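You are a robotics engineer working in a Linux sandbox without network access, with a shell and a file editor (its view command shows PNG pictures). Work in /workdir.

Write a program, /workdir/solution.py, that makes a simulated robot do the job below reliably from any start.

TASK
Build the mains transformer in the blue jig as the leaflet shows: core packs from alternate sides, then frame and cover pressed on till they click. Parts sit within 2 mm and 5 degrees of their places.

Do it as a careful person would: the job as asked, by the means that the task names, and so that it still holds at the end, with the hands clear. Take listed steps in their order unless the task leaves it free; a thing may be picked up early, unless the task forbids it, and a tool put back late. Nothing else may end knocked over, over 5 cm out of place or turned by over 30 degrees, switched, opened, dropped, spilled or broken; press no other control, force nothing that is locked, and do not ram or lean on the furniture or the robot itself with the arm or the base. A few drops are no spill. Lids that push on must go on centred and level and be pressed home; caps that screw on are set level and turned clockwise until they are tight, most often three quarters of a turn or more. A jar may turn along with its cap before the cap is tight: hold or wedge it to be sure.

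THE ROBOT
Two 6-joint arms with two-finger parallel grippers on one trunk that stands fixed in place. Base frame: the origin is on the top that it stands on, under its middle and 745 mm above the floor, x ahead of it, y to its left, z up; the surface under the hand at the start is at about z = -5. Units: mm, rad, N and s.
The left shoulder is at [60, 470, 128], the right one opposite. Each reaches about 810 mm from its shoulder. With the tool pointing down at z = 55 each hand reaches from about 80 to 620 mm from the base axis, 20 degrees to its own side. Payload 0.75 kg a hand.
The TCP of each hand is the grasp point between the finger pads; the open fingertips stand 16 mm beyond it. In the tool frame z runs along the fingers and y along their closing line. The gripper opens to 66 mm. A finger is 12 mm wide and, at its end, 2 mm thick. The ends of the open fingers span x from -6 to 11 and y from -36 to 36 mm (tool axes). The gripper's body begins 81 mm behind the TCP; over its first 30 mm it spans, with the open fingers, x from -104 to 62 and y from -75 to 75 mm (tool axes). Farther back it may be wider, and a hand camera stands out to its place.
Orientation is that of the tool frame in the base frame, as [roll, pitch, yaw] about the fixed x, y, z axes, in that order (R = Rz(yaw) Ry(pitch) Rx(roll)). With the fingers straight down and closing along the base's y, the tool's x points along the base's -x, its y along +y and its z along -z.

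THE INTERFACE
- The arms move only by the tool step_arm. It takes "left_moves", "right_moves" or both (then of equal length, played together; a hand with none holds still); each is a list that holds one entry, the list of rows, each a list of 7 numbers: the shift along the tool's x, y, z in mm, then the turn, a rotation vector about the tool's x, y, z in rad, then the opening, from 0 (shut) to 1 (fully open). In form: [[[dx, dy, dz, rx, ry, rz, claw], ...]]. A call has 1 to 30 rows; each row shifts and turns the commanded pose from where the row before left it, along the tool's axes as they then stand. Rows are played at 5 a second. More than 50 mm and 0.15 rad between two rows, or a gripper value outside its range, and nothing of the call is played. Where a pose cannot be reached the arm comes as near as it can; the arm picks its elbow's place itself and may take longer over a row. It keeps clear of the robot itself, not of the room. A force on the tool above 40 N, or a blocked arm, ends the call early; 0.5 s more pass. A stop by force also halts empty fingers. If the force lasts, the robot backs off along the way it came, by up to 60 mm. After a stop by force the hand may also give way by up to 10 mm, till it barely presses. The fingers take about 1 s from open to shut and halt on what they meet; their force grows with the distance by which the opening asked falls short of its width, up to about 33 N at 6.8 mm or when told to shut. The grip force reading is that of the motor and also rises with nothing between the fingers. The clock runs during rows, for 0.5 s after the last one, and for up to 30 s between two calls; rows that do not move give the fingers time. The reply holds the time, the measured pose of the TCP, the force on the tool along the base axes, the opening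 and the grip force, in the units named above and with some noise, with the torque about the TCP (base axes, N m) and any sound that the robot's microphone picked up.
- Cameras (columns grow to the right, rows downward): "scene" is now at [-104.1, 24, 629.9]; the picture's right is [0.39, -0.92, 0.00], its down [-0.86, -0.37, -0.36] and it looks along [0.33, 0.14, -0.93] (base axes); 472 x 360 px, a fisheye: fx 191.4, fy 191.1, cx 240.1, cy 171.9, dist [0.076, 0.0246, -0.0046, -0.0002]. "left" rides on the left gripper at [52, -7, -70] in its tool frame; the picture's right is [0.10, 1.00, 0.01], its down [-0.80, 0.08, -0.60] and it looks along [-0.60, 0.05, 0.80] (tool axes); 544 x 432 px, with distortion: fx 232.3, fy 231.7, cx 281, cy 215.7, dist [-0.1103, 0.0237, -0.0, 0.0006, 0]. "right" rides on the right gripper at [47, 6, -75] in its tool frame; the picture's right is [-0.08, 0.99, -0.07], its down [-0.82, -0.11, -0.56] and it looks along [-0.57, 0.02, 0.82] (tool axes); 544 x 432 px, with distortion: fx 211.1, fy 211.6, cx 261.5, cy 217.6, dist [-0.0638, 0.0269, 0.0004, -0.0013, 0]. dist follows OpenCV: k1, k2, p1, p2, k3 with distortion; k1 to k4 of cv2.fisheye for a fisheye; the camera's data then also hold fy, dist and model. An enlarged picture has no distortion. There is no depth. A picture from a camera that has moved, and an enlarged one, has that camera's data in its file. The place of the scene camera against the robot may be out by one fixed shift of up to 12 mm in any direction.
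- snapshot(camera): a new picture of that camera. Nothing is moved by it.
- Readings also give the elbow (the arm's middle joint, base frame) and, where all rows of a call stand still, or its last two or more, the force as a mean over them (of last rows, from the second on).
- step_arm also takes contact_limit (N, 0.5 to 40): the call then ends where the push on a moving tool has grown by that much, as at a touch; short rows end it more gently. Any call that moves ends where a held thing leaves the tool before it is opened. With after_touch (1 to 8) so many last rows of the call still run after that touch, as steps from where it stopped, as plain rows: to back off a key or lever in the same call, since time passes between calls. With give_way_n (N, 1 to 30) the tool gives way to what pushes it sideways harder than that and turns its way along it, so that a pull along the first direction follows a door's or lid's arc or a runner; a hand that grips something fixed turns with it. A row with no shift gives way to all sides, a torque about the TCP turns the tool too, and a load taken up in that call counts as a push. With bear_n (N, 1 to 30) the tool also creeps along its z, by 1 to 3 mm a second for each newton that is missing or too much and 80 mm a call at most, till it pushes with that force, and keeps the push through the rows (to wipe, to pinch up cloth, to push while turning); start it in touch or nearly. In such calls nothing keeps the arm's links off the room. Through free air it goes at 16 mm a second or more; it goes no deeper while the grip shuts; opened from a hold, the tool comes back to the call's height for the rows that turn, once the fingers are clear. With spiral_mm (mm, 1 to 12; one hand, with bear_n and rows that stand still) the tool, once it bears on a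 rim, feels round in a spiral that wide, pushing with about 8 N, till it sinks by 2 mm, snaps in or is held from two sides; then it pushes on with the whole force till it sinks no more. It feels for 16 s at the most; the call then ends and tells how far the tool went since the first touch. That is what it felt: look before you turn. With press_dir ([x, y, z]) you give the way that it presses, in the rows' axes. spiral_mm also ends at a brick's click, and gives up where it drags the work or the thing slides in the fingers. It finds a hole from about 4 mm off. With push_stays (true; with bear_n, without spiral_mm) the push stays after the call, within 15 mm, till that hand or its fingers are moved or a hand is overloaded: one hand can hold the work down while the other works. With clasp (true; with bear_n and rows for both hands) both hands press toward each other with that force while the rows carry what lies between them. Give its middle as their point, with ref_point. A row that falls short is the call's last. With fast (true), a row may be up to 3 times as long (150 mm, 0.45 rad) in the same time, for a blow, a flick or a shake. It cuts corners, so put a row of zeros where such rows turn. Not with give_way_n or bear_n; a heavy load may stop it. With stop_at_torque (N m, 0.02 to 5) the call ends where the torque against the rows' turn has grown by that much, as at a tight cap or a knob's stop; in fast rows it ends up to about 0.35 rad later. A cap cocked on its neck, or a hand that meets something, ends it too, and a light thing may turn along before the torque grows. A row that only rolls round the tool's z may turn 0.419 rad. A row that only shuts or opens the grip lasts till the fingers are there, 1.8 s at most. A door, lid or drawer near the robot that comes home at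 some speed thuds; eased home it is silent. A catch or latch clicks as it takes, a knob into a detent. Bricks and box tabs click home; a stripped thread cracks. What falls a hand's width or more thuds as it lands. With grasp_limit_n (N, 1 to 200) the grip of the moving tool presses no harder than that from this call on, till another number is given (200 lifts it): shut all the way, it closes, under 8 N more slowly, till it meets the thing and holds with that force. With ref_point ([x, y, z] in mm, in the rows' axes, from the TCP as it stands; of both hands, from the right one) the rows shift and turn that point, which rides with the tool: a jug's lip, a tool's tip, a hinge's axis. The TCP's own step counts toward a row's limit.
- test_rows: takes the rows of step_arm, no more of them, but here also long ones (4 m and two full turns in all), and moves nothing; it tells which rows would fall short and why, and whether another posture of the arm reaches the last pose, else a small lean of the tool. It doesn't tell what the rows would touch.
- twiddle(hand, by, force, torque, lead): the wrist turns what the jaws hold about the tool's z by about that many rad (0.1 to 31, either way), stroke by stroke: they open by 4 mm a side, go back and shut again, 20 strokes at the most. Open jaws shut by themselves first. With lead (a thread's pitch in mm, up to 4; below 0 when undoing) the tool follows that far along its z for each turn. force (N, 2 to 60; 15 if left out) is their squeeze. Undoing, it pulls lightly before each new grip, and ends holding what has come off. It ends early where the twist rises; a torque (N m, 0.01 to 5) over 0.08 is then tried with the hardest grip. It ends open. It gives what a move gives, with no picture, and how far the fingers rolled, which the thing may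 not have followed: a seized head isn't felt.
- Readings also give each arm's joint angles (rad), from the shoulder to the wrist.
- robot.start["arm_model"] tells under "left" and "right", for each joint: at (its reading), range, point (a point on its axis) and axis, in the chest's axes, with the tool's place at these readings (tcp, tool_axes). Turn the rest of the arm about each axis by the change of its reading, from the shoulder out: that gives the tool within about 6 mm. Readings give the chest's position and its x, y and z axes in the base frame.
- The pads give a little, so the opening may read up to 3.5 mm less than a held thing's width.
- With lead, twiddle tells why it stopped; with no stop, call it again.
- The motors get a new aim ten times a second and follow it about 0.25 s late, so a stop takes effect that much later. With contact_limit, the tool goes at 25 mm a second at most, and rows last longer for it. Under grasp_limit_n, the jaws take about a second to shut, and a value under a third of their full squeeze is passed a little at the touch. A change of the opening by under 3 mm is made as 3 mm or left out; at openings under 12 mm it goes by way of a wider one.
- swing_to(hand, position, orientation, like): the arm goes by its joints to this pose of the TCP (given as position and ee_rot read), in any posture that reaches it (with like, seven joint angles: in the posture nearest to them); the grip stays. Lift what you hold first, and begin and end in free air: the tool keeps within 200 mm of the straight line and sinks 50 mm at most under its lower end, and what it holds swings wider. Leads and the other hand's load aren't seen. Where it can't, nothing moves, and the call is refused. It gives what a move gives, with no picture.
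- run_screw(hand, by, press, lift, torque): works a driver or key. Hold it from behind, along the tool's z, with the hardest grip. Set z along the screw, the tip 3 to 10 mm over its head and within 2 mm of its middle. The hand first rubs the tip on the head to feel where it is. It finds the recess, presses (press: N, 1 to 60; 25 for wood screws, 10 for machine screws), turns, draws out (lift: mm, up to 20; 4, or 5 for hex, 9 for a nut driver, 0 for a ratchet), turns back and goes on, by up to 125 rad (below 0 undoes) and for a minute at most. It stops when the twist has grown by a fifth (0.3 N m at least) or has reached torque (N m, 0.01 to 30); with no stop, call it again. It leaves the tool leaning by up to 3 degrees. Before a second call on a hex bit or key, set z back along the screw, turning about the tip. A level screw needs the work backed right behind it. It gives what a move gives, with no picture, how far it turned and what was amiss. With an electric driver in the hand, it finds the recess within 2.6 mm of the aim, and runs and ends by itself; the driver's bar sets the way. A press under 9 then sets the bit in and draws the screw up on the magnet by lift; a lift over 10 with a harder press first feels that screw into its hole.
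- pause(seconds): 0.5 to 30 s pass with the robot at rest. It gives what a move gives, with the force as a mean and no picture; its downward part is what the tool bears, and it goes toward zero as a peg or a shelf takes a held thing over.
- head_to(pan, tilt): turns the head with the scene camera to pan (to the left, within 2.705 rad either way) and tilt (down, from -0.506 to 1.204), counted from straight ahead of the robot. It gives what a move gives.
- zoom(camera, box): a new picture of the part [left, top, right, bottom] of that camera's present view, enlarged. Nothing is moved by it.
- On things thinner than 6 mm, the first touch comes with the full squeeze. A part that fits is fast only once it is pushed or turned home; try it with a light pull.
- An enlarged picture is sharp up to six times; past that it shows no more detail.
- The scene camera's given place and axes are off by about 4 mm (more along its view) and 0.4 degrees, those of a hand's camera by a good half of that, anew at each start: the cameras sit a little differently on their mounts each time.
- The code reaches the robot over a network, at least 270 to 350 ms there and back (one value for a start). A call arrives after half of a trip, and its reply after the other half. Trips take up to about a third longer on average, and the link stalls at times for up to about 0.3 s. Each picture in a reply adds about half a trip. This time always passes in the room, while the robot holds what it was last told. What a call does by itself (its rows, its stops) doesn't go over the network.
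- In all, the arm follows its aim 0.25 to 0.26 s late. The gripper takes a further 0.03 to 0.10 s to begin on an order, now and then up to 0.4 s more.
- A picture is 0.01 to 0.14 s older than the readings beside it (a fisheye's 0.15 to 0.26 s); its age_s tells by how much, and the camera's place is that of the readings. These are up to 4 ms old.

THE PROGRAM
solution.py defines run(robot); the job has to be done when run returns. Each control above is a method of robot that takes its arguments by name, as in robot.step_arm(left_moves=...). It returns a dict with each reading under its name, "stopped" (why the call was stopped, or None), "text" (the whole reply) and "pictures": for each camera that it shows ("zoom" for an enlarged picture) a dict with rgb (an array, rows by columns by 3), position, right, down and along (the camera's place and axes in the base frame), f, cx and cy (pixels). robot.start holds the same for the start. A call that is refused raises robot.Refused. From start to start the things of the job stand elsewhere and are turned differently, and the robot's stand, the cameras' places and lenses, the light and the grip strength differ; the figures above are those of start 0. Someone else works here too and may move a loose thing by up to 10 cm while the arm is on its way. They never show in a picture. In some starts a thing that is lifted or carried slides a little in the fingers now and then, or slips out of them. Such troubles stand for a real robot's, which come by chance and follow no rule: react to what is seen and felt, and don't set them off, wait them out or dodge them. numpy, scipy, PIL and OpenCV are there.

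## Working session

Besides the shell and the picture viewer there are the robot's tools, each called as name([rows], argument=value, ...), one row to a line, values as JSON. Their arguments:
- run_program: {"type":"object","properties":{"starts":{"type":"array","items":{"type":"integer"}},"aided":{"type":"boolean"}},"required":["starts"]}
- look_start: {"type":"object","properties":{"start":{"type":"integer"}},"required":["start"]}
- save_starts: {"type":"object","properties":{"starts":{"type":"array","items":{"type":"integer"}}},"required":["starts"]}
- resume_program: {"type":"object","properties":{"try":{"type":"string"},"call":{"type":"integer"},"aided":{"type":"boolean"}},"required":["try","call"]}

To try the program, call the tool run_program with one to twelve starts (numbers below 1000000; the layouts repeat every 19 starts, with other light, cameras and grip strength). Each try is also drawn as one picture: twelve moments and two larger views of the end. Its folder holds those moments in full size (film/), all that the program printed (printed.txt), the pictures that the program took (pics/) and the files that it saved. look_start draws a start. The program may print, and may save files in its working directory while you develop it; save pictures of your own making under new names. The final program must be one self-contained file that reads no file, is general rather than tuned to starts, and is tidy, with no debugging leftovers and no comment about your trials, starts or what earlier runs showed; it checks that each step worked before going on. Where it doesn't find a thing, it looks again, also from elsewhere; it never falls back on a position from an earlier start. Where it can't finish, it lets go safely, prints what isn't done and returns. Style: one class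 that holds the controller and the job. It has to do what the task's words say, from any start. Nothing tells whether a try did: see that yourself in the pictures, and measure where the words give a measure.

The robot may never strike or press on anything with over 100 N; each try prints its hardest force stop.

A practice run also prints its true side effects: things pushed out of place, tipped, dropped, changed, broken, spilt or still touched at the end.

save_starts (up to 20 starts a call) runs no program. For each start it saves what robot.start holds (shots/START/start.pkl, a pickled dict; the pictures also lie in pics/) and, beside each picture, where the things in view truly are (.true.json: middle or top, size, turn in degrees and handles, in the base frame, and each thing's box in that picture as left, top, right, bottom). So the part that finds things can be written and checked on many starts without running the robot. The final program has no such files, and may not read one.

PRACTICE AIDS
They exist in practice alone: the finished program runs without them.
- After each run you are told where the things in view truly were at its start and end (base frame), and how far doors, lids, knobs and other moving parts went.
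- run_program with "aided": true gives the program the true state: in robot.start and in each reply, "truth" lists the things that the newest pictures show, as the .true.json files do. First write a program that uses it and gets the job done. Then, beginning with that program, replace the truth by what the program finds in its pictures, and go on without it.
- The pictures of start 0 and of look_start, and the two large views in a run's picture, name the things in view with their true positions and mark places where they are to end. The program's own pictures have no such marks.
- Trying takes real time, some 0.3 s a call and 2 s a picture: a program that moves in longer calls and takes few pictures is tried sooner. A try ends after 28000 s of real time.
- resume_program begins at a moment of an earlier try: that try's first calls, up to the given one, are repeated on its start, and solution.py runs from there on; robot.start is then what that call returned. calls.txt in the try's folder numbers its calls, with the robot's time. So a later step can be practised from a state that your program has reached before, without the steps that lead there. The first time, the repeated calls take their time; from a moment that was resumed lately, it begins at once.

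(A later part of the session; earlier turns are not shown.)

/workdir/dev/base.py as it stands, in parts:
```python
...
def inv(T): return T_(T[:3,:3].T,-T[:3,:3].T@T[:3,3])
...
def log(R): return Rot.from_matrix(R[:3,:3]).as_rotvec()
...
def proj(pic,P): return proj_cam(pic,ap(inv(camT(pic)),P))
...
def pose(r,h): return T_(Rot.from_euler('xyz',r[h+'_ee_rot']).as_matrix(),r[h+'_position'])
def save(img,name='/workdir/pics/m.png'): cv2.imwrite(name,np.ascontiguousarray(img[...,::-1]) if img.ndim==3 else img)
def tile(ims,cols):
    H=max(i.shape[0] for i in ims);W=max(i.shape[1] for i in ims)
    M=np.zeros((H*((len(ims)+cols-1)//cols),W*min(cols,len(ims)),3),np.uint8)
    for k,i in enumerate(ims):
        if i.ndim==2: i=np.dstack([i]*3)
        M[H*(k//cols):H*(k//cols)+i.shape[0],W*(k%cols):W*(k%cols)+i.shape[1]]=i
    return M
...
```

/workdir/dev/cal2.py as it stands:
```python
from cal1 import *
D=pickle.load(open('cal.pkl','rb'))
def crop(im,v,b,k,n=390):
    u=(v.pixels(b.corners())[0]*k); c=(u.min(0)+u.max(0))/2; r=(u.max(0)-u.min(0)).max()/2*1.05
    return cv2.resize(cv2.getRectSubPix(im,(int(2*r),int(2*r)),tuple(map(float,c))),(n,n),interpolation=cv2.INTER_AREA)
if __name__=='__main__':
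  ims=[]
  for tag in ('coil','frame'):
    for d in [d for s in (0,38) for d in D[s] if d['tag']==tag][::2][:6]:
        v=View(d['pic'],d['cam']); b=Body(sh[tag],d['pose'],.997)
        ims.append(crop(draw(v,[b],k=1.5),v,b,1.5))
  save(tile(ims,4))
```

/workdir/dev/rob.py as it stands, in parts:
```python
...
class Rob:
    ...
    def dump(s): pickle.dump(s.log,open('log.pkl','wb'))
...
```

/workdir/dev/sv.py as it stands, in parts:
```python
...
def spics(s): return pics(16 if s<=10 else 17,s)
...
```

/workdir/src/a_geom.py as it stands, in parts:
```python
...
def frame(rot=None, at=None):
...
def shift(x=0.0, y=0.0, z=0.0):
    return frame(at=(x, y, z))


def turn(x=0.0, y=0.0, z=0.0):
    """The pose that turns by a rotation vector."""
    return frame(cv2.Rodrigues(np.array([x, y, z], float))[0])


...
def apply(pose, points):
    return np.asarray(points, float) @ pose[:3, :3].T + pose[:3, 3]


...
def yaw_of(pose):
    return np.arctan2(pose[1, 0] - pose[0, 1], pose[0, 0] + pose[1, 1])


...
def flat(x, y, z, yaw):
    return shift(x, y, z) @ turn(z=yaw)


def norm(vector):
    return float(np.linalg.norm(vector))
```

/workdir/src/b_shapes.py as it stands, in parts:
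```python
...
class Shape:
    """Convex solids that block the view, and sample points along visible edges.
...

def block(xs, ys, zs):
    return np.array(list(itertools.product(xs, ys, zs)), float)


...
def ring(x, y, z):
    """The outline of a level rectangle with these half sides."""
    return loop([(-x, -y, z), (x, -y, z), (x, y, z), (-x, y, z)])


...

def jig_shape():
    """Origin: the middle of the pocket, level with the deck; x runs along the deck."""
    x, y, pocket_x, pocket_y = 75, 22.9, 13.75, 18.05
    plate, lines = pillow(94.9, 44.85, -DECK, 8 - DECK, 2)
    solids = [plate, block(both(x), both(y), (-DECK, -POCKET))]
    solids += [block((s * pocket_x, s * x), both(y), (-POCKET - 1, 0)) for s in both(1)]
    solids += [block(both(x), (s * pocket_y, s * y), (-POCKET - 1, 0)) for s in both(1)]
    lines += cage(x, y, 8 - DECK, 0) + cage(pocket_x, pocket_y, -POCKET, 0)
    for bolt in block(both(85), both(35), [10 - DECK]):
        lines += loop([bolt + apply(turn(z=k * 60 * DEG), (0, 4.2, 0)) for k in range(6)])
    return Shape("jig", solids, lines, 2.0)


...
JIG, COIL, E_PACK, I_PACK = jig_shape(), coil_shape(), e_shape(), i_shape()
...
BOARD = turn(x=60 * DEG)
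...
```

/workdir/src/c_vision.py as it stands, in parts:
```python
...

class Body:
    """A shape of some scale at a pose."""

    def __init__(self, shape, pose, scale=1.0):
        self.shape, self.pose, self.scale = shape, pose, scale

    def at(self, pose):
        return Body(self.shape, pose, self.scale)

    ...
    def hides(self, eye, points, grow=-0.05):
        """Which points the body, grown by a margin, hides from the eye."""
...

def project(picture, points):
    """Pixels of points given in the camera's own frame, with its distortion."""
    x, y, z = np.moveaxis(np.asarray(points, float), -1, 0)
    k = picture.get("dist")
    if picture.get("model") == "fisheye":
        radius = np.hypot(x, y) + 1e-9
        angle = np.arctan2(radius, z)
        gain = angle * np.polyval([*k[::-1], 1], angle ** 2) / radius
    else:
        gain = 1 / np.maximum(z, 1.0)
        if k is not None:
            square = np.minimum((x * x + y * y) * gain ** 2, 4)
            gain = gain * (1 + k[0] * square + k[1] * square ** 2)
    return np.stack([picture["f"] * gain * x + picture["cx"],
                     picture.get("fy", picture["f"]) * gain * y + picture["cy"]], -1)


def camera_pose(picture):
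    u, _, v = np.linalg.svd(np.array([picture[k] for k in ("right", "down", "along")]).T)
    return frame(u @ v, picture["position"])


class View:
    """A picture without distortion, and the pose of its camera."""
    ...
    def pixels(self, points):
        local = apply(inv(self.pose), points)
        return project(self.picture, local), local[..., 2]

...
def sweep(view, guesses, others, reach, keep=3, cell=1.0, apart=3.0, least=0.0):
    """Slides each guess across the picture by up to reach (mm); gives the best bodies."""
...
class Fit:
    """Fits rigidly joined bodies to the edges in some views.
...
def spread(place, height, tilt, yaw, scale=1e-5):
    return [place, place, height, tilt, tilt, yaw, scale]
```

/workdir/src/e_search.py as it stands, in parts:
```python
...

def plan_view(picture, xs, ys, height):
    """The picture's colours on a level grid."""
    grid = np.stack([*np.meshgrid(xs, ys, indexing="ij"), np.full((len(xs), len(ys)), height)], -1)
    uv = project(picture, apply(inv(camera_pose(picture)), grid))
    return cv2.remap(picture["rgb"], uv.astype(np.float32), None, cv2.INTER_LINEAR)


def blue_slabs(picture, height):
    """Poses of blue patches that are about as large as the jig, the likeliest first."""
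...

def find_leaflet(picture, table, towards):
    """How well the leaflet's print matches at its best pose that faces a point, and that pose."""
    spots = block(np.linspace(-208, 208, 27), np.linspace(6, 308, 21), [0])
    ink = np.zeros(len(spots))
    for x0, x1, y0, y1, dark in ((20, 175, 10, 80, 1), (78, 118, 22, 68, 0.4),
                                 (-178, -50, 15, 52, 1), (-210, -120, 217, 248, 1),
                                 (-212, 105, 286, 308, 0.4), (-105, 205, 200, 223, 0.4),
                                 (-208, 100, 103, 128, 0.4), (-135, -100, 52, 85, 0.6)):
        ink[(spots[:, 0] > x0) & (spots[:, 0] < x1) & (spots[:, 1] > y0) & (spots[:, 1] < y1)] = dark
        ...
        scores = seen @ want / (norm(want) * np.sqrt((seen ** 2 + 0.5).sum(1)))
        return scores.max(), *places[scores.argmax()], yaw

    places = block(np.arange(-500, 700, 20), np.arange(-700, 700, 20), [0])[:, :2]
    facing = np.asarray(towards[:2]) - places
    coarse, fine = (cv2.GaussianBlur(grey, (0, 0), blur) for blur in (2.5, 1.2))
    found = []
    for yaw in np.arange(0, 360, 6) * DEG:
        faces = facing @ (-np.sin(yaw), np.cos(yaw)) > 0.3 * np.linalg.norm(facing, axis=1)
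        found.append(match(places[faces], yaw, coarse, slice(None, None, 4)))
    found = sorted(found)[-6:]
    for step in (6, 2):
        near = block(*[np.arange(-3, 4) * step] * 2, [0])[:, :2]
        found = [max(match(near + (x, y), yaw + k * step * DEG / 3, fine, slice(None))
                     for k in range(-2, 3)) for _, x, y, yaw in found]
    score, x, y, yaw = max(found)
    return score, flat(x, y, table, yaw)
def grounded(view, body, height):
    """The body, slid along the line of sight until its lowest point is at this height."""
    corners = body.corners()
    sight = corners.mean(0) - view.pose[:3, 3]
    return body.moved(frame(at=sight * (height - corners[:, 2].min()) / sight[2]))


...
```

```bash
cd /workdir && cat dev/base.py dev/rob.py dev/lib.py dev/sv.py dev/sv1.py solution.py mont.py
```

```text
import numpy as np, cv2, pickle, json
from scipy.spatial.transform import Rotation as Rot
def T_(R=None,p=None):
    T=np.eye(4)
    if R is not None: T[:3,:3]=R
    if p is not None: T[:3,3]=p
    return T
def inv(T): return T_(T[:3,:3].T,-T[:3,:3].T@T[:3,3])
def rv(v): return Rot.from_rotvec(v).as_matrix()
def Rz(a): return rv([0,0,a])
def Ry(a): return rv([0,a,0])
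def Rx(a): return rv([a,0,0])
def log(R): return Rot.from_matrix(R[:3,:3]).as_rotvec()
def ap(T,P): return np.asarray(P,float)@T[:3,:3].T+T[:3,3]
DOWN=np.diag([-1.,1,-1])
def camT(pic):
    R=np.array([pic['right'],pic['down'],pic['along']],float).T
    u,_,v=np.linalg.svd(R)
    return T_(u@v,pic['position'])
def proj_cam(pic,P):
    P=np.asarray(P,float); x,y,z=P[...,0],P[...,1],P[...,2]
    m=pic.get('model'); fy=pic.get('fy',pic['f'])
    if m=='fisheye':
        k=pic['dist']; r=np.hypot(x,y)+1e-9; t=np.arctan2(r,z); t2=t*t
        d=t*(1+t2*(k[0]+t2*(k[1]+t2*(k[2]+t2*k[3]))))/r
        a,b=x*d,y*d
    else:
        z=np.maximum(z,1e-3); a,b=x/z,y/z
        if m is not None:
            k=pic['dist']; r2=a*a+b*b; s=1+r2*(k[0]+r2*(k[1]+r2*k[4]))
            a,b=a*s+2*k[2]*a*b+k[3]*(r2+2*a*a),b*s+k[2]*(r2+2*b*b)+2*k[3]*a*b
    return np.stack([pic['f']*a+pic['cx'],fy*b+pic['cy']],-1)
def proj(pic,P): return proj_cam(pic,ap(inv(camT(pic)),P))
def rays_cam(pic,uv):
    uv=np.asarray(uv,float).reshape(-1,1,2); m=pic.get('model')
    K=np.array([[pic['f'],0,pic['cx']],[0,pic.get('fy',pic['f']),pic['cy']],[0,0,1]])
    if m=='fisheye': n=cv2.fisheye.undistortPoints(uv,K,np.array(pic['dist']))
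    else: n=cv2.undistortPoints(uv,K,np.array(pic['dist']) if m else None)
    n=n.reshape(-1,2); return np.c_[n,np.ones(len(n))]
def onplane(pic,uv,z):
    T=camT(pic); d=rays_cam(pic,uv)@T[:3,:3].T
    return T[:3,3]+d*((z-T[2,3])/d[:,2])[:,None]
def ortho(pic,z,x0,x1,y0,y1,res):
    xs=np.arange(x1,x0,-res); ys=np.arange(y1,y0,-res)
    X,Y=np.meshgrid(xs,ys,indexing='ij')
    uv=proj(pic,np.stack([X,Y,np.full_like(X,z)],-1)).astype(np.float32)
    return cv2.remap(pic['rgb'],uv[...,0],uv[...,1],cv2.INTER_LINEAR)
def loadpic(path):
    path=path.replace('.png','').replace('.json','')
    d=json.load(open(path+'.json')); d['rgb']=cv2.imread(path+'.png')[...,::-1].copy(); return d
def pose(r,h): return T_(Rot.from_euler('xyz',r[h+'_ee_rot']).as_matrix(),r[h+'_position'])
def save(img,name='/workdir/pics/m.png'): cv2.imwrite(name,np.ascontiguousarray(img[...,::-1]) if img.ndim==3 else img)
def tile(ims,cols):
    H=max(i.shape[0] for i in ims);W=max(i.shape[1] for i in ims)
    M=np.zeros((H*((len(ims)+cols-1)//cols),W*min(cols,len(ims)),3),np.uint8)
    for k,i in enumerate(ims):
        if i.ndim==2: i=np.dstack([i]*3)
        M[H*(k//cols):H*(k//cols)+i.shape[0],W*(k%cols):W*(k%cols)+i.shape[1]]=i
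    return M
AB={'mains coil':'coil','e-shaped core pack':'E','straight core pack':'I','clamp frame':'frame','terminal cover':'cover'}
def truth(s):
    T={}
    for c in ('scene','left','right'):
        for t in json.load(open(f'/workdir/shots/{s}/pics/000_{c}.true.json'))['things']:
            T[(t['name'],tuple(t['centre']))]=t
    return [t for k,t in sorted(T.items())]
def start(s): return pickle.load(open(f'/workdir/shots/{s}/start.pkl','rb'))
from base import *
import time
class Rob:
    def __init__(s,robot):
        s.robot=robot; s.r=robot.start; s.log=[]
        s.cmd={h:pose(s.r,h) for h in('left','right')}
        s.claw={h:1. for h in s.cmd}
    def upd(s,r):
        s.r=r; s.log.append(('move',{k:v for k,v in r.items() if k!='pictures'},{h:s.cmd[h].copy() for h in s.cmd}))
        if r['stopped']: print('STOP',r['stopped'])
        ex=[l for l in r['text'].split('\n') if not l.startswith(('time','left_','right_','chest','head','left joints','right joints'))]
        if ex: print('TXT',ex)
        return r
    def rows(s,A,B,claw,step=30,turn=.12,n=None):
        D=inv(A)@B; w=log(D); d=B[:3,3]-A[:3,3]
        n=n or max(1,int(np.ceil(max(np.linalg.norm(d)/step,np.linalg.norm(w)/turn))))
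        return [[*map(float,(A[:3,:3]@rv(w*i/n)).T@d/n),*map(float,w/n),float(claw)] for i in range(n)]
    def go(s,h,T,claw=None,still=0,step=30,n=None,**kw):
        if claw is not None: s.claw[h]=claw
        rows=s.rows(s.cmd[h],T,s.claw[h],step,n=n)+[[0]*6+[s.claw[h]]]*still
        s.cmd[h]=T.copy()
        for i in range(0,len(rows),30): s.upd(s.robot.step_arm(**{h+'_moves':[rows[i:i+30]]},**kw))
        return s.r
    def pose(s,h): return pose(s.r,h)
    def err(s,h):
        P=s.pose(h);C=s.cmd[h]
        return np.r_[P[:3,3]-C[:3,3],np.degrees(log(P[:3,:3]@C[:3,:3].T))]
    def snap(s,c,tag=''):
        r=s.robot.snapshot(camera=c); p=r['pictures'][c]
        s.log.append(('pic',c,tag,p,{k:v for k,v in s.r.items() if k!='pictures'},r.get('truth'))); return p
    def zoom(s,c,box,tag=''):
        r=s.robot.zoom(camera=c,box=[int(round(b)) for b in box]); p=r['pictures']['zoom']
        s.log.append(('pic',c,tag,p,{k:v for k,v in s.r.items() if k!='pictures'},r.get('truth'))); return p
    def zoom_at(s,c,pic,P,rad,tag=''):
        u=proj(pic,P); k=rad*pic['f']/np.linalg.norm(np.array(P)-pic['position'])
        H,W=pic['rgb'].shape[:2]
        return s.zoom(c,[max(0,u[0]-k),max(0,u[1]-k),min(W,u[0]+k),min(H,u[1]+k)],tag)
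    def dump(s): pickle.dump(s.log,open('log.pkl','wb'))
def down(x,y,z,yaw,pitch=0): return T_(Rz(np.radians(yaw))@DOWN@Ry(np.radians(pitch)),[x,y,z])
np.set_printoptions(precision=2,suppress=True,linewidth=160)
def view(b,h,P,yaw,dist,elev,rad,tag,pitch=0):
    """camera at dist from P, looking along azimuth yaw, elev degrees below the horizon"""
    C=inv(pose(b.robot.start,h))@camT(b.robot.start['pictures'][h])
    T=down(0,0,0,yaw,pitch)
    e=np.radians(elev); a=np.radians(yaw)
    cp=np.array(P)-dist*np.array([np.cos(a)*np.cos(e),np.sin(a)*np.cos(e),-np.sin(e)])
    T[:3,3]=cp-T[:3,:3]@C[:3,3]
    print(tag,T[:3,3])
    up=b.cmd[h].copy(); up[2,3]=max(up[2,3],120); b.go(h,up)
    up=T.copy(); up[2,3]=max(up[2,3],120); b.go(h,up)
    b.go(h,T,still=2); print(b.err(h))
    p=b.snap(h,tag); b.zoom_at(h,p,P,rad,tag)
import glob,pickle,json,time,sys
for _f in sorted(glob.glob('/workdir/src/[a-z]_*.py')): exec(compile(open(_f).read(),_f,'exec'))
from base import save,tile,start,truth,AB,loadpic
from base import pose as rpose
np.set_printoptions(precision=2,suppress=True,linewidth=170)
def draw(view,bodies,others=(),k=1.0,stretch=True,col=(0,255,0),im=None):
    if im is None:
        im=view.picture['rgb'].astype(float)
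        if stretch:
            lo,hi=np.percentile(im,[0.5,99.5]); im=(im-lo)/(hi-lo)*255
        im=cv2.resize(np.clip(im,0,255).astype(np.uint8),None,fx=k,fy=k,interpolation=cv2.INTER_CUBIC if k>1 else cv2.INTER_AREA)
    if bodies:
        P,T=view.outline(bodies,others)
        if len(P):
          for u in (view.pixels(P)[0]+.5)*k-.5: cv2.circle(im,(int(u[0]*16),int(u[1]*16)),10,col,-1,cv2.LINE_AA,4)
    return im
def pics(run):
    return [l for l in pickle.load(open(glob.glob(f'/workdir/runs/{run:03d}_*/log.pkl')[0],'rb')) if l[0]=='pic']
def fitdims(fn,p0,free,items,rounds=4,reach=1.0):
    """items: list of [view,body]; refine shape parameters and poses jointly"""
    p=dict(p0)
    for it in range(rounds):
        sh=fn(**p); n=len(free); H=np.eye(n)/2.0**2; g=np.zeros(n); sup=[]
        dP=[]
        for k in free:
            for e in (1e-3,-1e-3):
                s2=fn(**{**p,k:p[k]+e})
                if len(s2.points)==len(sh.points) and np.abs(s2.points-sh.points).max()<3e-3: break
            dP.append((s2.points-sh.points)/e)
        for itx in items:
            v,b=itx[:2]; oth=itx[2] if len(itx)>2 else ()
            sp=itx[3] if len(itx)>3 else spread(20,20,.1,.1)
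            F=Fit([v],[Body(sh,b.pose,b.scale)],sp,oth,reach=reach); b=itx[1]=F.body; sup.append(F.support)
            pts,_=v.outline([b],oth); allp=b.edges()[0]
            idx=[np.abs(allp-q).sum(1).argmin() for q in pts]
            rates,off,st,den,share=F._measure(v,reach)
            sg=np.hypot(.7,max(.15,reach*(1-it/(rounds-1))*.8)*den)
            lk=st*np.exp(-.5*(off/sg[:,None])**2); m=lk.sum(1); w=share*m/(m+.25)/sg**2; r=(lk*off).sum(1)/(m+1e-9)
            J=np.stack([((d[idx]*b.scale)@b.pose[:3,:3].T*rates[:,:3]).sum(1) for d in dP],1)
            A=rates; AA=(A.T*w)@A+np.diag(1/np.array(sp)**2); AJ=(A.T*w)@J
            H+=(J.T*w)@J-AJ.T@np.linalg.solve(AA,AJ); g+=(J.T*w)@r-AJ.T@np.linalg.solve(AA,(A.T*w)@r)
        d=np.linalg.solve(H,g)
        for k,x in zip(free,d): p[k]+=x
    sd=np.sqrt(np.diag(np.linalg.inv(H)))
    print({k:(round(float(p[k]),2),round(float(s),2)) for k,s in zip(free,sd)},np.array(sup))
    return p
import inspect
def defaults(fn): return {k:v.default+1e-4 for k,v in inspect.signature(fn).parameters.items()}
def pics(run,s='*'):
    return [l for l in pickle.load(open(glob.glob(f'/workdir/runs/{run:03d}_start{s}/log.pkl')[0],'rb')) if l[0]=='pic']
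def fitdims2(fn,p0,free,groups,sig=(1.5,1,.7,.5,.3,.2,.15,.1,.1),psd=None):
    """groups: dict(views=[(view,extra kwargs,others)],pose,prior,scale,spread); shape parameters and poses refined jointly"""
    p=dict(p0); n=len(free)
    for sgm in sig:
      for rep in range(2):
        H=np.diag([1/(psd or {}).get(k,1.)**2 for k in free]); g=np.zeros(n); sup=[]; cache={}; back=[]
        for G in groups:
            st_=1/np.array(G['spread'])**2
            AA=np.diag(st_); Ar=-st_*np.r_[gap(G['prior'],G['pose']),np.log(G['scale']/G.setdefault('scale0',G['scale']))]; AJ=np.zeros((7,n)); hs=[]
            for v,kw,oth in G['views']:
                key=str(kw)
                if key not in cache:
                    sh=fn(**{**p,**kw}); dP=[]
                    for k in free:
                        for e in (1e-5,-1e-5):
                            s2=fn(**{**p,**kw,k:p[k]+e})
                            if len(s2.points)==len(sh.points) and np.abs(s2.points-sh.points).max()<3e-3: break
                        dP.append((s2.points-sh.points)/e)
                    cache[key]=sh,dP
                sh,dP=cache[key]
                F=Fit.__new__(Fit); F.pose,F.scale,F._members,F.others=G['pose'],G['scale'],[(sh,np.eye(4))],oth; b=F.body
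                rates,off,st,den,share=F._measure(v,max(sgm*1.5,.3))
                pts=F._points; allp=b.edges()[0]
                idx=[np.abs(allp-q).sum(1).argmin() for q in pts]
                sg=np.hypot(.7,sgm*den)
                lk=st*np.exp(-.5*(off/sg[:,None])**2); m=lk.sum(1); w=share*m/(m+.25)/sg**2; r=(lk*off).sum(1)/(m+1e-9); hs.append(lk.max(1).mean())
                J=np.stack([((d[idx]*b.scale)@b.pose[:3,:3].T*rates[:,:3]).sum(1) for d in dP],1)
                A=rates; AA=AA+(A.T*w)@A; AJ+=(A.T*w)@J; Ar=Ar+(A.T*w)@r; H+=(J.T*w)@J; g+=(J.T*w)@r
            H-=AJ.T@np.linalg.solve(AA,AJ); g-=AJ.T@np.linalg.solve(AA,Ar); back.append((AA,AJ,Ar)); sup.append(np.mean(hs))
        d=np.linalg.solve(H,g)
        for k,x in zip(free,d): p[k]+=x
        for G,(AA,AJ,Ar) in zip(groups,back):
            e=np.linalg.solve(AA,Ar-AJ@d); G['pose']=nudged(G['pose'],e); G['scale']*=np.exp(e[6])
    sd=np.sqrt(np.diag(np.linalg.inv(H)))
    print(', '.join(f'{k}={p[k]:.3f}({s:.2f})' for k,s in zip(free,sd)),np.array(sup))
    return p
def plot(series,size=(310,310),title='',lim=None,grid=5):
    im=np.full((size[1],size[0],3),255,np.uint8)
    A=np.concatenate([np.c_[x,y] for x,y in series]); lo,hi=A.min(0),A.max(0)
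    if lim: lo,hi=np.array(lim[0],float),np.array(lim[1],float)
    f=lambda x,y:(int(10+(x-lo[0])/(hi[0]-lo[0]+1e-9)*(size[0]-20)),int(size[1]-10-(y-lo[1])/(hi[1]-lo[1]+1e-9)*(size[1]-20)))
    gx,gy=grid if hasattr(grid,'__len__') else (grid,grid)
    for g in np.arange(np.ceil(lo[0]/gx),hi[0]/gx)*gx: cv2.line(im,f(g,lo[1]),f(g,hi[1]),(220,)*3 if g else (120,)*3)
    for g in np.arange(np.ceil(lo[1]/gy),hi[1]/gy)*gy: cv2.line(im,f(lo[0],g),f(hi[0],g),(220,)*3 if g else (120,)*3)
    for (x,y),c in zip(series,[(0,0,255),(255,0,0),(0,160,0),(200,120,0),(160,0,160),(0,160,160),(0,0,0)]):
        P=[f(a,b) for a,b in zip(x,y)]
        for a,b in zip(P,P[1:]): cv2.line(im,a,b,c,1,cv2.LINE_AA)
        for a in P: cv2.circle(im,a,2,c,-1)
    cv2.putText(im,title,(5,14),0,.45,(0,0,0),1)
    return im
from lib import *
def spics(s): return pics(16 if s<=10 else 17,s)
def alltruth(s):
    T={}
    for l in spics(s):
        for t in (l[5] or []) if not isinstance(l[5],dict) else l[5]['things']: T[(t['name'],tuple(np.round(np.array(t['centre'])/4)))]=t
    return list(T.values())
from sv import *
from base import proj
ims=[]; W={}
for s in range(1,20):
    L=spics(s); P=[l[3] for l in L if l[2]=='over']; V=[View(l[3],camera_pose(l[3])) for l in L if l[2]=='tile']
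    t=time.time(); sl=blue_slabs(P[2],5); J=sl[0]
    v=min(V,key=lambda v:norm(v.pixels(J[:3,3])[0]/[v.width,v.height]-.5))
    c=sweep(v,[Body(JIG,shift(z=20)@J@turn(z=a*DEG),k) for a in range(-6,7,2) for k in np.arange(.88,1.13,.03)],(),25,3,2)
    F=max([Fit([v],[grounded(v,b,-5)],spread(20,.5,.003,.1,.05),reach=4) for b in c],key=lambda f:f.support)
    R=[find_leaflet(p,-5,F.pose[:3,3]) for p in P[::2]]; k=np.argmax([r[0] for r in R]); Lf=R[k][1]
    print(s,len(sl),F.pose[:3,3].round(),round(yaw_of(F.pose)/DEG%180),round(F.scale,3),round(F.support,2),'leaf',np.array([r[0] for r in R]),Lf[:2,3],round(yaw_of(Lf)/DEG),round(time.time()-t,1))
    W[s]=(F.pose,F.scale,Lf)
    X,Y=np.meshgrid(np.arange(-230,230,1.5),np.arange(330,-10,-1.5))
    ims.append(cv2.remap(P[2*k]['rgb'],proj(P[2*k],apply(Lf@BOARD,np.stack([X,Y,0*X],-1))).astype(np.float32),None,cv2.INTER_CUBIC))
save(tile(ims,5)); pickle.dump(W,open('W.pkl','wb'))
import sys; sys.path.insert(0,'/workdir/dev')
from rob import *
import lib
def run(robot):
    b=Rob(robot)
    arms={h:lib.Arm(robot.start['arm_model'][h],[0,0,128]) for h in('left','right')}
    def goq(h,q1):
        a=arms[h]; q0=a.inverse(b.cmd[h]); rows=[]; q1=np.array(q1)
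        n=int(np.abs(q1-q0).sum()/.08)+2
        for k in range(1,n+1):
            P=a.forward(q0+(q1-q0)*k/n); rows+=b.rows(b.cmd[h],P,1,n=1); b.cmd[h]=P
        for i in range(0,len(rows),30): b.upd(robot.step_arm(**{h+'_moves':[rows[i:i+30]]}))
    try:
        for h in arms:
            q=arms[h].inverse(b.cmd[h])
            goq(h,[q[0],-.3,1.6,0,1.84,q[5]]); goq(h,[0,-.3,1.6,0,1.84,0])
            pic=robot.start['pictures'][h]; C=inv(pose(robot.start,h))@camT(pic)
            u=proj_cam(pic,ap(inv(C),[0,0,5])); r=pic['f']*.5
            b.zoom(h,[u[0]-r*1.25,u[1]-r,u[0]+r*1.25,u[1]+r],'finger')
        for pan,pts in ((-2.3,[(-170,-140),(-170,-420)]),(-.8,[(110,-420),(110,-140),(390,-420)]),(0,[(390,-140),(390,140)]),(.8,[(110,420),(110,140),(390,420)]),(2.3,[(-170,140),(-170,420)])):
            b.upd(robot.head_to(pan=pan,tilt=1.15)); p=b.snap('scene','over')
            for x,y in pts:
                u=proj(p,[[x+a,y+c,10] for a in(-175,0,175) for c in(-175,0,175)])
                b.zoom('scene',[*np.maximum(u.min(0),0),*np.minimum(u.max(0),[472,360])],'tile')
    finally: b.dump()
import sys
from PIL import Image
def mont(files,out='pics/m.png',cols=3,w=None):
    ims=[Image.open(f).convert('RGB') for f in files]
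    if w: ims=[i.resize((w,int(i.height*w/i.width)),Image.LANCZOS) for i in ims]
    W=max(i.width for i in ims);H=max(i.height for i in ims)
    rows=(len(ims)+cols-1)//cols
    M=Image.new('RGB',(W*min(cols,len(ims)),H*rows))
    for k,i in enumerate(ims): M.paste(i,(W*(k%cols),H*(k//cols)))
    M.save(out)
if __name__=='__main__':
    cols=int(sys.argv[1]); w=int(sys.argv[2])
    mont(sys.argv[3:],cols=cols,w=w or None)
```

```bash
cd /workdir/dev && cat > sv0.py <<'E'
from sv import *
ims=[]
for s in (1,2,4,7,0+19,17):
    L=spics(s); P=[l[3] for l in L if l[2]=='over']
    xs=np.arange(450,-300,-2.); ys=np.arange(450,-450,-2.)
    im=plan_view(P[2],xs,ys,5)
    ims.append(im)
save(tile(ims,3))
E
python sv0.py; cat cal4.py; cat ba.py
```

```text
from cal2 import *
def feats(arm,T,at,kind):
    q=arm.inverse(T); J=arm.jacobian(q); L=arm.links(q); R=T[:3,:3]
    cols=[];sd=[];nm=[]
    def add(c,s,n): cols.append(c); sd.append(s); nm.append(n)
    for j in range(6): add(J[:,j],.02,f'j{j}')
    for k in range(3): add(np.r_[R[:,k],0,0,0],3,f't{k}')
    for k in range(2): add(np.r_[0,0,0,R[:,k]],.03,f'r{k}')
    if 's' in kind:
        for j in (1,2,3,4): add(J[:,j]*J[2,j]/300,.01,f's{j}')
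        add(J[:,1]*np.sin(q[1]+.2),.01,'s1b')
    if 'b' in kind:
        for k in range(2): e=np.eye(3)[k]; add(np.r_[np.cross(e,T[:3,3]-arm.shoulder),e],.01,f'b{k}')
    if 'w' in kind:
        for j in range(6): add(J[:,j]*np.sin(q[j]),.01,f'si{j}'); add(J[:,j]*np.cos(q[j]),.01,f'co{j}')
    if 'g' in kind:
        for j in range(6): add(J[:,j]*q[j],.01,f'g{j}')
    if 'l' in kind:
        for j in (3,4): add(J[:,j]*np.tanh(J[2,j]/10),.005,f'l{j}')
    A=np.array(cols).T; A[:3]+=np.cross(A[3:].T,at-T[:3,3]).T
    return A,np.array(sd),nm
if __name__=='__main__':
 for s in D:
  for h in HANDS:
    arm=Arm(start(0)['arm_model'][h],[0,0,128]); O=[d for d in D[s] if d['h']==h and d['sup']>.64 and d['tag'] not in('coil',)]
    tags=sorted({d['tag'] for d in O})
    for kind in ('','s','sb','sl','sg','sw'):
        A=[];y=[];W=[]
        for d in O:
            a,sd,nm=feats(arm,d['T'],d['pose'][:3,3],kind); b=np.zeros((6,4*len(tags))); k=tags.index(d['tag'])*4
            b[[0,1,2,5],range(k,k+4)]=-1; A.append(np.c_[a,b]); y.append(gap(d['pose'],P0[d['tag']]))
            W.append(np.linalg.inv(np.linalg.inv(d['info'][:6,:6])*9+np.diag([.3]*3+[.003]*3)**2))
        sd2=np.r_[sd,np.concatenate([[5,5,3,.05] if t=='jig' else [.6,.6,1,.01] for t in tags])]
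        w=np.ones(len(O))
        for it in range(6):
            H=np.diag(sd2**-2.)+sum(a.T@x@a*k for a,x,k in zip(A,W,w)); th=np.linalg.solve(H,sum(a.T@x@b*k for a,x,b,k in zip(A,W,y,w)))
            r=np.array([b-a@th for a,b in zip(A,y)]); c=np.array([e@x@e for e,x in zip(r,W)]); w=1/(1+c/20)
        print(s,h[0],f'{kind:3}',len(O),(np.median(np.abs(r),0)*1.48*[1,1,1,1e3,1e3,1e3]).round(1),round(np.median(c),1),' '.join(f'{n}={t*(1 if n[0]=="t" else 1e3):.0f}' for n,t in zip(nm,th)) if kind in('s',) else '', th[len(nm):].reshape(-1,4)[-1,:3] if kind=='s' else '')
from cal4 import *
from scipy.spatial import cKDTree
def i_shape(x=4.5,y=27,h=8): return box_shape(x,y,h)
def fr(**k): return frame_shape(**k)
FN=dict(jig=jig_shape,coil=coil_shape,frame=frame_shape,cover=cover_shape,E=e_shape,I=i_shape)
PAR={k:defaults(f) for k,f in FN.items()}; PAR['E']['c']=.1
FIX=dict(jig=[],coil=['y','r'],frame=['y','h','fz','t'],cover=[],E=[],I=['y'])
O=[dict(d,s=s) for s in D for d in D[s] if d['sup']>.6]
arms={h:Arm(start(0)['arm_model'][h],[0,0,128]) for h in HANDS}
dq=np.array([9,3,-6,0,31,27])*1e-3
O=[d for d in O if d['tag']!='coil']; CO=[dict(d,s=s) for s in (0,38) for d in D[s] if d['tag']=='coil']
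CO+=[dict(CO[0],pic=l[3],T=rpose(l[4],'left'),cam=rpose(l[4],'left')@inv(CO[0]['T'])@CO[0]['cam']) for l in pics(7,0)[1:8:2]]
for d in CO:
    X=arms['left'].forward(arms['left'].inverse(d['T'])+dq)@inv(d['T']); v=View(d['pic'],X@d['cam']); cs=coil_shape()
    c=sweep(v,[Body(cs,frame(at=v.pose[:3,2]*z)@P0['coil'],.997) for z in (-4,-2,0,2,4)],(),8,3,.5)
    d['pose']=inv(X)@max([Fit([v],[b],spread(5,5,.004,.02),reach=1) for b in c],key=lambda f:f.support).pose
O+=CO
idx={};sd=[]
def var(k,s):
    if k not in idx: idx[k]=len(sd); sd.append(s)
    return idx[k]
KIND=sys.argv[1] if len(sys.argv)>1 else 's'
for d in O:
    d['v']=View(d['pic'],d['cam']); d['k']=d['tag'].rstrip('2'); d['oth']=[Body(fingers_shape(66),d['T'])]
    A,s_,nm=feats(arms[d['h']],d['T'],d['pose'][:3,3],KIND)
    d['ia']=[var((d['h'],n,d['s'] if n[0] in 'tr' else -1),{'t':2,'r':.004}.get(n[0],x)) for n,x in zip(nm,s_)]
    d['ia2']=[var((d['h'],n+'d',d['s']),.003) for n in nm[:6]]
    d['io']=[var((d['tag'],k),x) for k,x in enumerate([8,8,5,.05] if d['tag']=='jig' else [.5,.5,.3,.01])]
    d['free']=[k for k in PAR[d['k']] if k not in FIX[d['k']]]; d['ip']=[var((d['k'],k),.5 if k=='r' else 2.) for k in d['free']]
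sd=np.array(sd); x=np.zeros(len(sd)); shp=np.array([isinstance(k[1],str) and len(k)==2 for k in idx])
W=np.diag(np.array([.4]*3+[.002]*3)**-2)
for it,sgm in enumerate((2,2,1.5,1.5,1,1,.7,.7,.5,.5,.3,.3,.2,.2,.15,.15,.1,.1,.1)):
    C={}
    for k,fn in FN.items():
        p=PAR[k]; s0=fn(**p); C[k]=s0,[]
        for n in p:
            if n in FIX[k]: continue
            for e in (1e-5,-1e-5):
                s2=fn(**{**p,n:p[n]+e})
                if len(s2.points)==len(s0.points): break
            C[k][1].append((s2,e))
    H=np.diag(sd**-2.); g=-x*~shp/sd**2; back=[]
    for d in O:
        s0,var_=C[d['k']]; v=d['v']; eye=v.pose[:3,3]; sg_=sgm if d['k']=='jig' else min(sgm*.7,.25)
        F=Fit.__new__(Fit); F.pose,F.scale,F._members,F.others=d['pose'],.997,[(s0,np.eye(4))],d['oth']
        rates,off,st,den,share=F._measure(v,max(sg_*1.5,.3)); allp=F.body.edges(eye)[0]; ii=cKDTree(allp).query(F._points)[1]
        sg=np.hypot(.7,sg_*den); lk=st*np.exp(-.5*(off/sg[:,None])**2); m=lk.sum(1); w=share*m/(m+.25)/sg**2*.2; r=(lk*off).sum(1)/(m+1e-9); d['sup']=lk.max(1).mean()
        Jp=np.stack([(((Body(s2,d['pose'],.997).edges(eye)[0]-allp)/e)[ii]*rates[:,:3]).sum(1) for s2,e in var_],1)
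        A=feats(arms[d['h']],d['T'],d['pose'][:3,3],KIND)[0]; ids=d['ia']+d['ia2']+d['io']; B=np.c_[A,A[:,:6],-np.eye(6)[:,[0,1,2,5]]]
        y=gap(d['pose'],P0[d['tag']])-B@x[ids]; d['res']=y
        n1=len(ids); J1=np.c_[rates[:,:6],np.zeros((len(r),n1)),Jp]; J2=np.c_[np.eye(6),B,np.zeros((6,len(d['ip'])))]
        Wr=W/(1+(y@W@y)/30*(it>6))
        h=(J1.T*w)@J1+J2.T@Wr@J2; b=(J1.T*w)@r+J2.T@Wr@y; ids=ids+d['ip']
        S=np.linalg.solve(h[:6,:6],np.c_[h[:6,6:],b[:6]]); H[np.ix_(ids,ids)]+=h[6:,6:]-h[6:,:6]@S[:,:-1]; g[ids]+=b[6:]-h[6:,:6]@S[:,-1]; back.append((S,ids))
    dx=np.linalg.solve(H,g); x+=dx
    for d,(S,ids) in zip(O,back): d['pose']=nudged(d['pose'],S[:,-1]-S[:,:-1]@dx[ids])
    for k,i in idx.items():
        if shp[i]: PAR[k[0]][k[1]]+=dx[i]
e=np.sqrt(np.diag(np.linalg.inv(H)))
for k in FN:
    R=np.array([d['res'] for d in O if d['k']==k])
    print(k,', '.join(f'{n}={v:.2f}({e[idx[k,n]]:.2f})' for n,v in PAR[k].items() if (k,n) in idx),'sup',np.mean([d['sup'] for d in O if d['k']==k]).round(2),'res',(np.median(np.abs(R),0)*1.48*[1,1,1,1e3,1e3,1e3]).round(2),'at',x[[idx[k,i] for i in range(4)]])
for h in HANDS:
    print(h,' '.join(f'{k[1]}={x[i]*1e3:.0f}({e[i]*1e3:.0f})' for k,i in idx.items() if k[0]==h and k[2]==-1))
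    for s in D: print('  ',s,' '.join(f'{k[1]}={x[i]*(1 if k[1][0]=="t" else 1e3):.1f}' for k,i in idx.items() if k[0]==h and k[2]==s))
ims=[]
for k in ('jig','jig','coil','cover'):
    for d in [d for d in O if d['k']==k][len(ims)::7][:3]:
        b=Body(FN[k](**PAR[k]),d['pose'],.997); v=d['v']; ims.append(crop(draw(v,[b],k=1.5),v,b,1.5) if k!='jig' else draw(v,[b],d['oth'],k=1)[:390,70:460])
save(tile(ims,4))
```

View /workdir/pics/m.png

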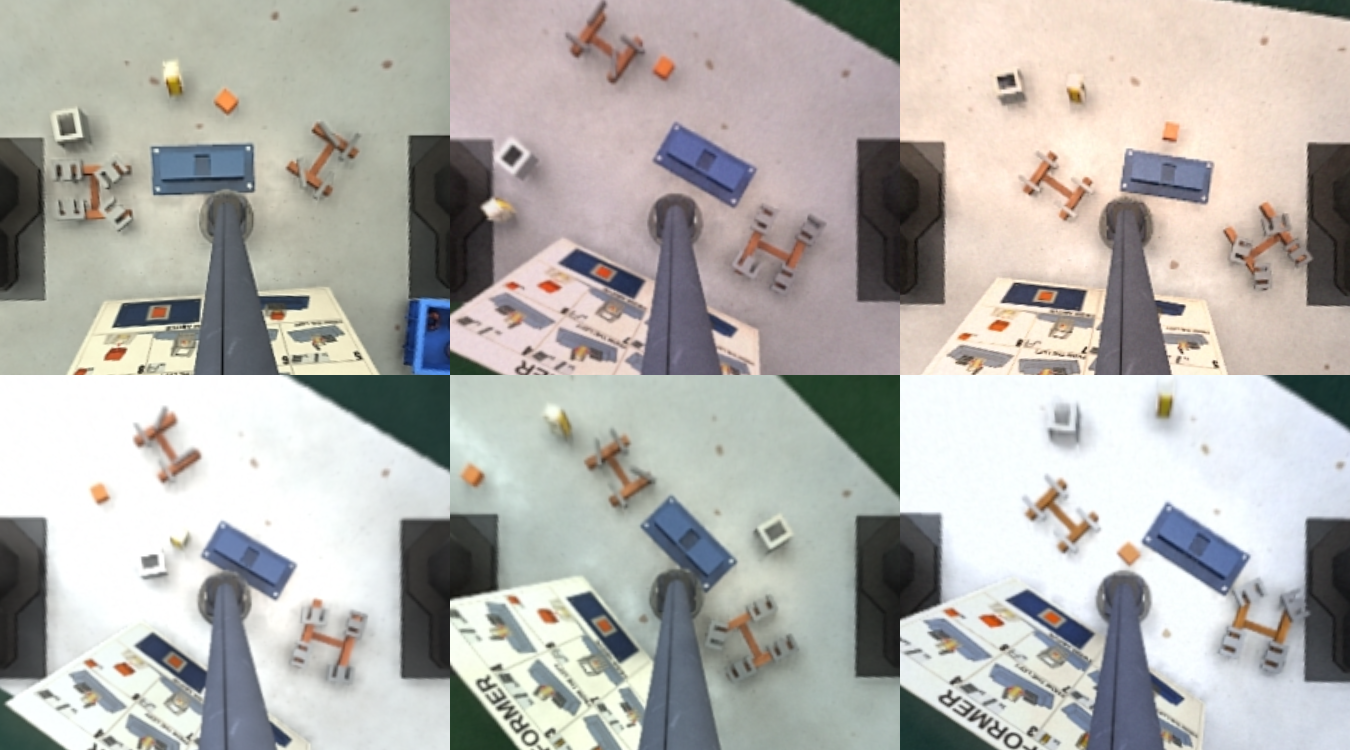

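```bash
cd /workdir && python - <<'E'
import re
s=open('src/e_search.py').read()
a=s.index('def plan_view'); b=s.index('def find_leaflet')
s=s[:a]+'''def blue_slabs(picture, height, count=3):
    """Poses of the blue patches that come nearest to the jig in size."""
    cell, line = 5.0, np.arange(-700, 700, 5.0)
    grid = block(line, line, [height])
    uv = project(picture, apply(inv(camera_pose(picture)), grid)).reshape(len(line), -1, 2)
    tone = np.log(cv2.remap(picture["rgb"], uv.astype(np.float32), None, cv2.INTER_LINEAR) + 15.0)
    tone -= np.median(tone[90:210, 80:200], (0, 1))
    blue = np.clip(np.minimum(tone[..., 2] - tone[..., 0], 2.5 * (tone[..., 2] - tone[..., 1]))
                   * 4 - 0.8, 0, 1).astype(np.float32)
    blue[POLE.hides(picture["position"], grid).reshape(blue.shape)] = 0
    around, yaws = block(*[np.arange(-26, 27) * cell] * 2, [0]), np.arange(0, 180, 4) * DEG
    scores = []
    for yaw in yaws:
        out = (np.abs(apply(turn(z=-yaw), around)[:, :2]) - JIG.high[:2]).max(1).reshape(53, 53)
        inner, outer = out < 0, (out > 0) & (out < 25)
        scores.append(cv2.filter2D(blue, -1, inner / inner.sum() - outer / outer.sum()))
    best, slabs = np.max(scores, 0).ravel(), []
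    for _ in range(count):
        k = best.argmax()
        slabs.append(flat(*grid[k], yaws[np.argmax(scores, 0).flat[k]]))
        best[np.linalg.norm(grid - grid[k], axis=1) < 100] = -1
    return slabs


'''+s[b:]
s=s.replace("facing @ (-np.sin(yaw), np.cos(yaw))","facing @ (np.sin(yaw), -np.cos(yaw))")
open('src/e_search.py','w').write(s)
s=open('src/c_vision.py').read()
a=s.index('class Body'); b=s.index('def project')
body=s[a:b]; open('src/c_vision.py','w').write(s[:a]+s[b:])
s=open('src/b_shapes.py').read()
s=s.replace('def block(xs',body+'def block(xs')
s=s.replace('''def jig_shape''','''def disc(x, y, z, radius):
    return np.array([apply(flat(x, y, z, k * 30 * DEG), (radius, 0, 0)) for k in range(12)])


def jig_shape''')
s+='''POLE = Body(Shape("pole", [np.r_[disc(0, 0, -10, 56), disc(0, 0, 25, 56)],
                           np.r_[disc(0, 0, 0, 36), disc(-160, 0, 600, 36)]], ring(1, 1, 0)), frame())
'''
open('src/b_shapes.py','w').write(s)
E
cd dev && cat > sv1.py <<'E'
from sv import *
from base import proj
ims=[]; W={}
for s in range(1,20):
    L=spics(s); P=[l[3] for l in L if l[2]=='over']; V=[View(l[3],camera_pose(l[3])) for l in L if l[2]=='tile']
    t=time.time(); sl=blue_slabs(P[2],5); Fs=[]
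    for J in sl[:2]:
        v=min(V,key=lambda v:norm(v.pixels(J[:3,3])[0]/[v.width,v.height]-.5))
        c=sweep(v,[Body(JIG,shift(z=20)@J@turn(z=a*DEG),k) for a in range(-6,7,2) for k in np.arange(.88,1.13,.03)],[POLE],25,3,2)
        Fs.append(max([Fit([v],[grounded(v,b,-5)],spread(20,.5,.003,.1,.05),[POLE],reach=4) for b in c],key=lambda f:f.support))
    F=Fs[0]
    R=[find_leaflet(p,-5,F.pose[:3,3]) for p in P[::2]]; k=np.argmax([r[0] for r in R]); Lf=R[k][1]
    print(s,F.pose[:3,3].round(),round(yaw_of(F.pose)/DEG%180),round(F.scale,3),round(F.support,2),round(Fs[1].support,2),'leaf',np.array([r[0] for r in R]),Lf[:2,3],round(yaw_of(Lf)/DEG),round(time.time()-t,1))
    W[s]=(F.pose,F.scale,Lf)
    X,Y=np.meshgrid(np.arange(-230,230,1.8),np.arange(330,-10,-1.8))
    ims.append(cv2.remap(P[2*k]['rgb'],proj(P[2*k],apply(Lf@BOARD,np.stack([X,Y,0*X],-1))).astype(np.float32),None,cv2.INTER_CUBIC))
save(tile(ims,5)); pickle.dump(W,open('W.pkl','wb'))
E
python sv1.py
```

```text
1 [112.  46.  27.] 92 1.08 0.85 0.41 leaf [0.69 0.34 0.69] [-148.   30.] 93 2.1
2 [122. -62.  25.] 60 1.007 0.9 0.23 leaf [0.29 0.28 0.77] [-118.   36.] 65 2.0
3 [186.  29.  26.] 60 1.04 0.91 0.42 leaf [0.29 0.56 0.76] [-60.  78.] 59 1.9
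4 [-322. -540.   21.] 159 0.87 0.52 0.36 leaf [0.29 0.44 0.36] [50. 10.] -89 2.0
5 [145.   2.  25.] 56 1.014 0.92 0.42 leaf [0.28 0.38 0.68] [-64.  38.] 53 1.9
6 [231. 184.  27.] 56 1.09 0.85 0.35 leaf [0.42 0.75 0.3 ] [366. 194.] -126 1.9
7 [ 83. -50.  23.] 60 0.935 0.9 0.24 leaf [0.47 0.35 0.73] [-164.   -4.] 54 1.9
8 [  38. -105.   24.] 45 0.978 0.87 0.35 leaf [0.3  0.38 0.7 ] [-134.   36.] 46 2.0
9 [131. -92.  27.] 87 1.088 0.91 0.39 leaf [0.64 0.33 0.39] [-110. -136.] 90 1.9
10 [ 86. -81.  26.] 45 1.053 0.91 0.5 leaf [0.26 0.45 0.75] [-46.  98.] 48 1.9
11 [156. -83.  25.] 83 0.973 0.93 0.38 leaf [0.63 0.44 0.59] [-76. -64.] 81 1.9
12 [96. 23. 27.] 76 1.05 0.93 0.41 leaf [0.3  0.5  0.58] [-66. 158.] 65 2.1
13 [ 85. -92.  24.] 44 1.002 0.89 0.4 leaf [0.3  0.44 0.53] [-14. 108.] 40 2.0
14 [  38. -108.   26.] 53 1.04 0.91 0.42 leaf [0.3  0.38 0.76] [-142.   12.] 45 2.0
15 [127. -11.  26.] 88 1.026 0.94 0.42 leaf [0.68 0.48 0.66] [-104.   58.] 93 2.1
16 [ 91. -85.  22.] 49 0.931 0.89 0.39 leaf [0.28 0.35 0.54] [-88.  56.] 44 2.0
17 [ 107. -145.   26.] 57 1.06 0.9 0.45 leaf [0.33 0.4  0.65] [-80.  32.] 56 2.0
18 [121. -81.  24.] 52 0.985 0.91 0.45 leaf [0.33 0.34 0.74] [-76.  52.] 51 2.0
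19 [112. -33.  25.] 45 0.996 0.89 0.4 leaf [0.29 0.43 0.76] [-126.   56.] 39 2.0
```

View /workdir/pics/m.png

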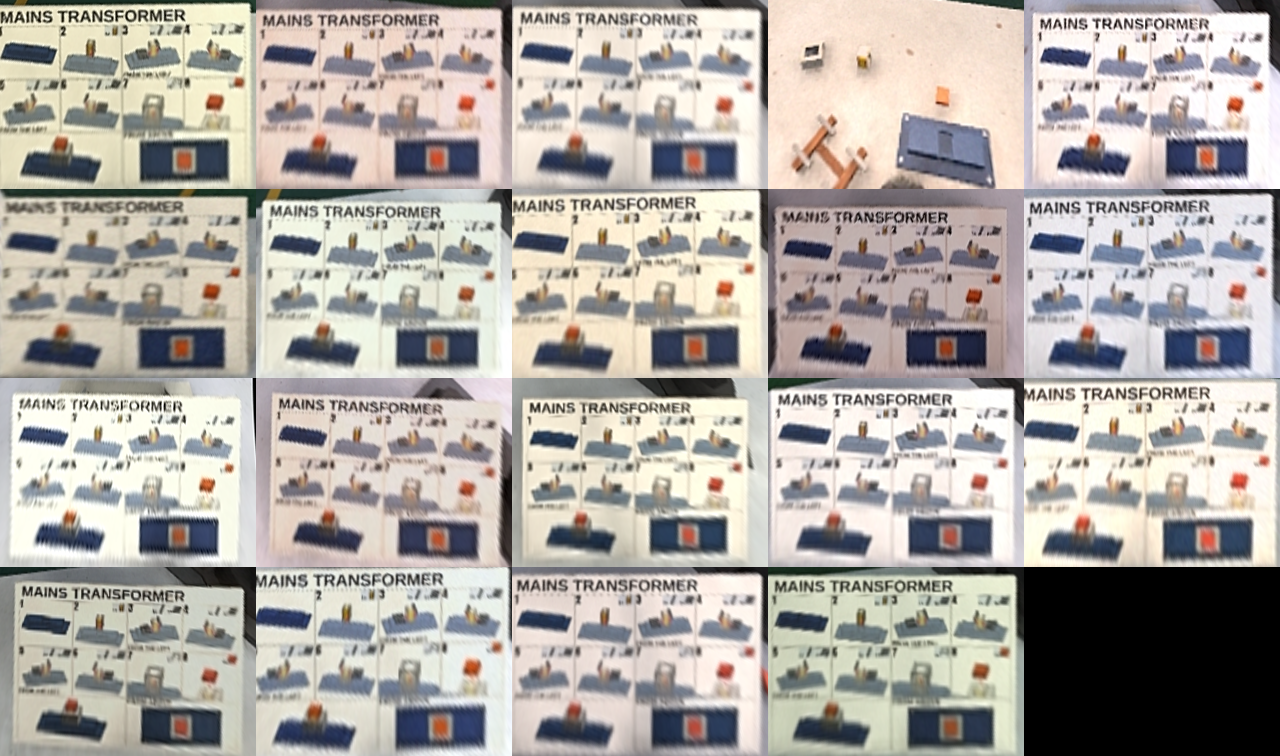

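```bash
cd /workdir/dev && cat > t.py <<'E'
from sv import *
W=pickle.load(open('W.pkl','rb'))
for s in range(1,20):
    L=spics(s); P=[l[3] for l in L if l[2]=='over']; p=P[2]
    J=W[s][0] if s!=4 else flat(100,-80,22,82*DEG)
    def col(pts):
        uv=project(p,apply(inv(camera_pose(p)),pts)).round().astype(int); uv=np.clip(uv,0,[471,359]); return np.log(p['rgb'][uv[:,1],uv[:,0]]+15.)
    w=np.median(col(block(np.arange(-250,350,20),np.arange(-300,300,20),[0])),0)
    c=np.median(col(apply(J,block(np.arange(-70,70,10),np.arange(-20,20,5),[0]))),0)
    print(s,w,c,(c-w)[2]-(c-w)[:2],c[2]-c[:2],[(b[:2,3],round(yaw_of(b)/DEG)) for b in blue_slabs(p,5)] if s==4 else '')
E
python t.py
```

```text
1 [5.28 5.29 5.21] [4.75 4.97 5.15] [0.47 0.26] [0.4  0.18] 
2 [5.31 5.23 5.24] [4.71 4.79 5.17] [0.54 0.37] [0.46 0.38] 
3 [5.31 5.3  5.32] [4.8  4.94 5.39] [0.58 0.43] [0.59 0.45] 
4 [5.55 5.46 5.39] [4.95 5.   5.19] [0.41 0.26] [0.25 0.19] [(array([-325., -530.]), 160), (array([-360., -695.]), 20), (array([ 95., -85.]), 80)]
5 [5.49 5.46 5.52] [4.8  4.97 5.39] [0.56 0.36] [0.59 0.42] 
6 [5.12 5.14 5.14] [4.3  4.53 4.86] [0.54 0.32] [0.56 0.32] 
7 [5.55 5.56 5.55] [4.8  4.97 5.24] [0.42 0.28] [0.43 0.27] 
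8 [5.46 5.43 5.4 ] [4.97 5.06 5.31] [0.4  0.29] [0.34 0.25] 
9 [5.19 5.1  5.15] [4.6  4.72 5.15] [0.6  0.38] [0.56 0.43] 
10 [5.32 5.36 5.44] [4.65 4.88 5.33] [0.56 0.37] [0.67 0.45] 
11 [5.45 5.46 5.47] [4.7  4.97 5.31] [0.59 0.33] [0.61 0.34] 
12 [5.42 5.34 5.36] [4.96 5.06 5.39] [0.49 0.32] [0.43 0.34] 
13 [5.41 5.41 5.38] [4.83 5.   5.26] [0.46 0.3 ] [0.43 0.27] 
14 [5.3  5.29 5.33] [4.74 4.94 5.29] [0.52 0.32] [0.55 0.35] 
15 [5.26 5.25 5.24] [4.59 4.91 5.29] [0.71 0.39] [0.7  0.38] 
16 [5.2  5.21 5.18] [4.64 4.81 5.04] [0.43 0.26] [0.4  0.23] 
17 [5.51 5.52 5.53] [4.69 4.88 5.2 ] [0.49 0.32] [0.51 0.33] 
18 [5.3  5.28 5.32] [4.56 4.83 5.25] [0.67 0.39] [0.69 0.42] 
19 [5.26 5.32 5.27] [4.6  4.82 5.08] [0.48 0.31] [0.49 0.26] 
```

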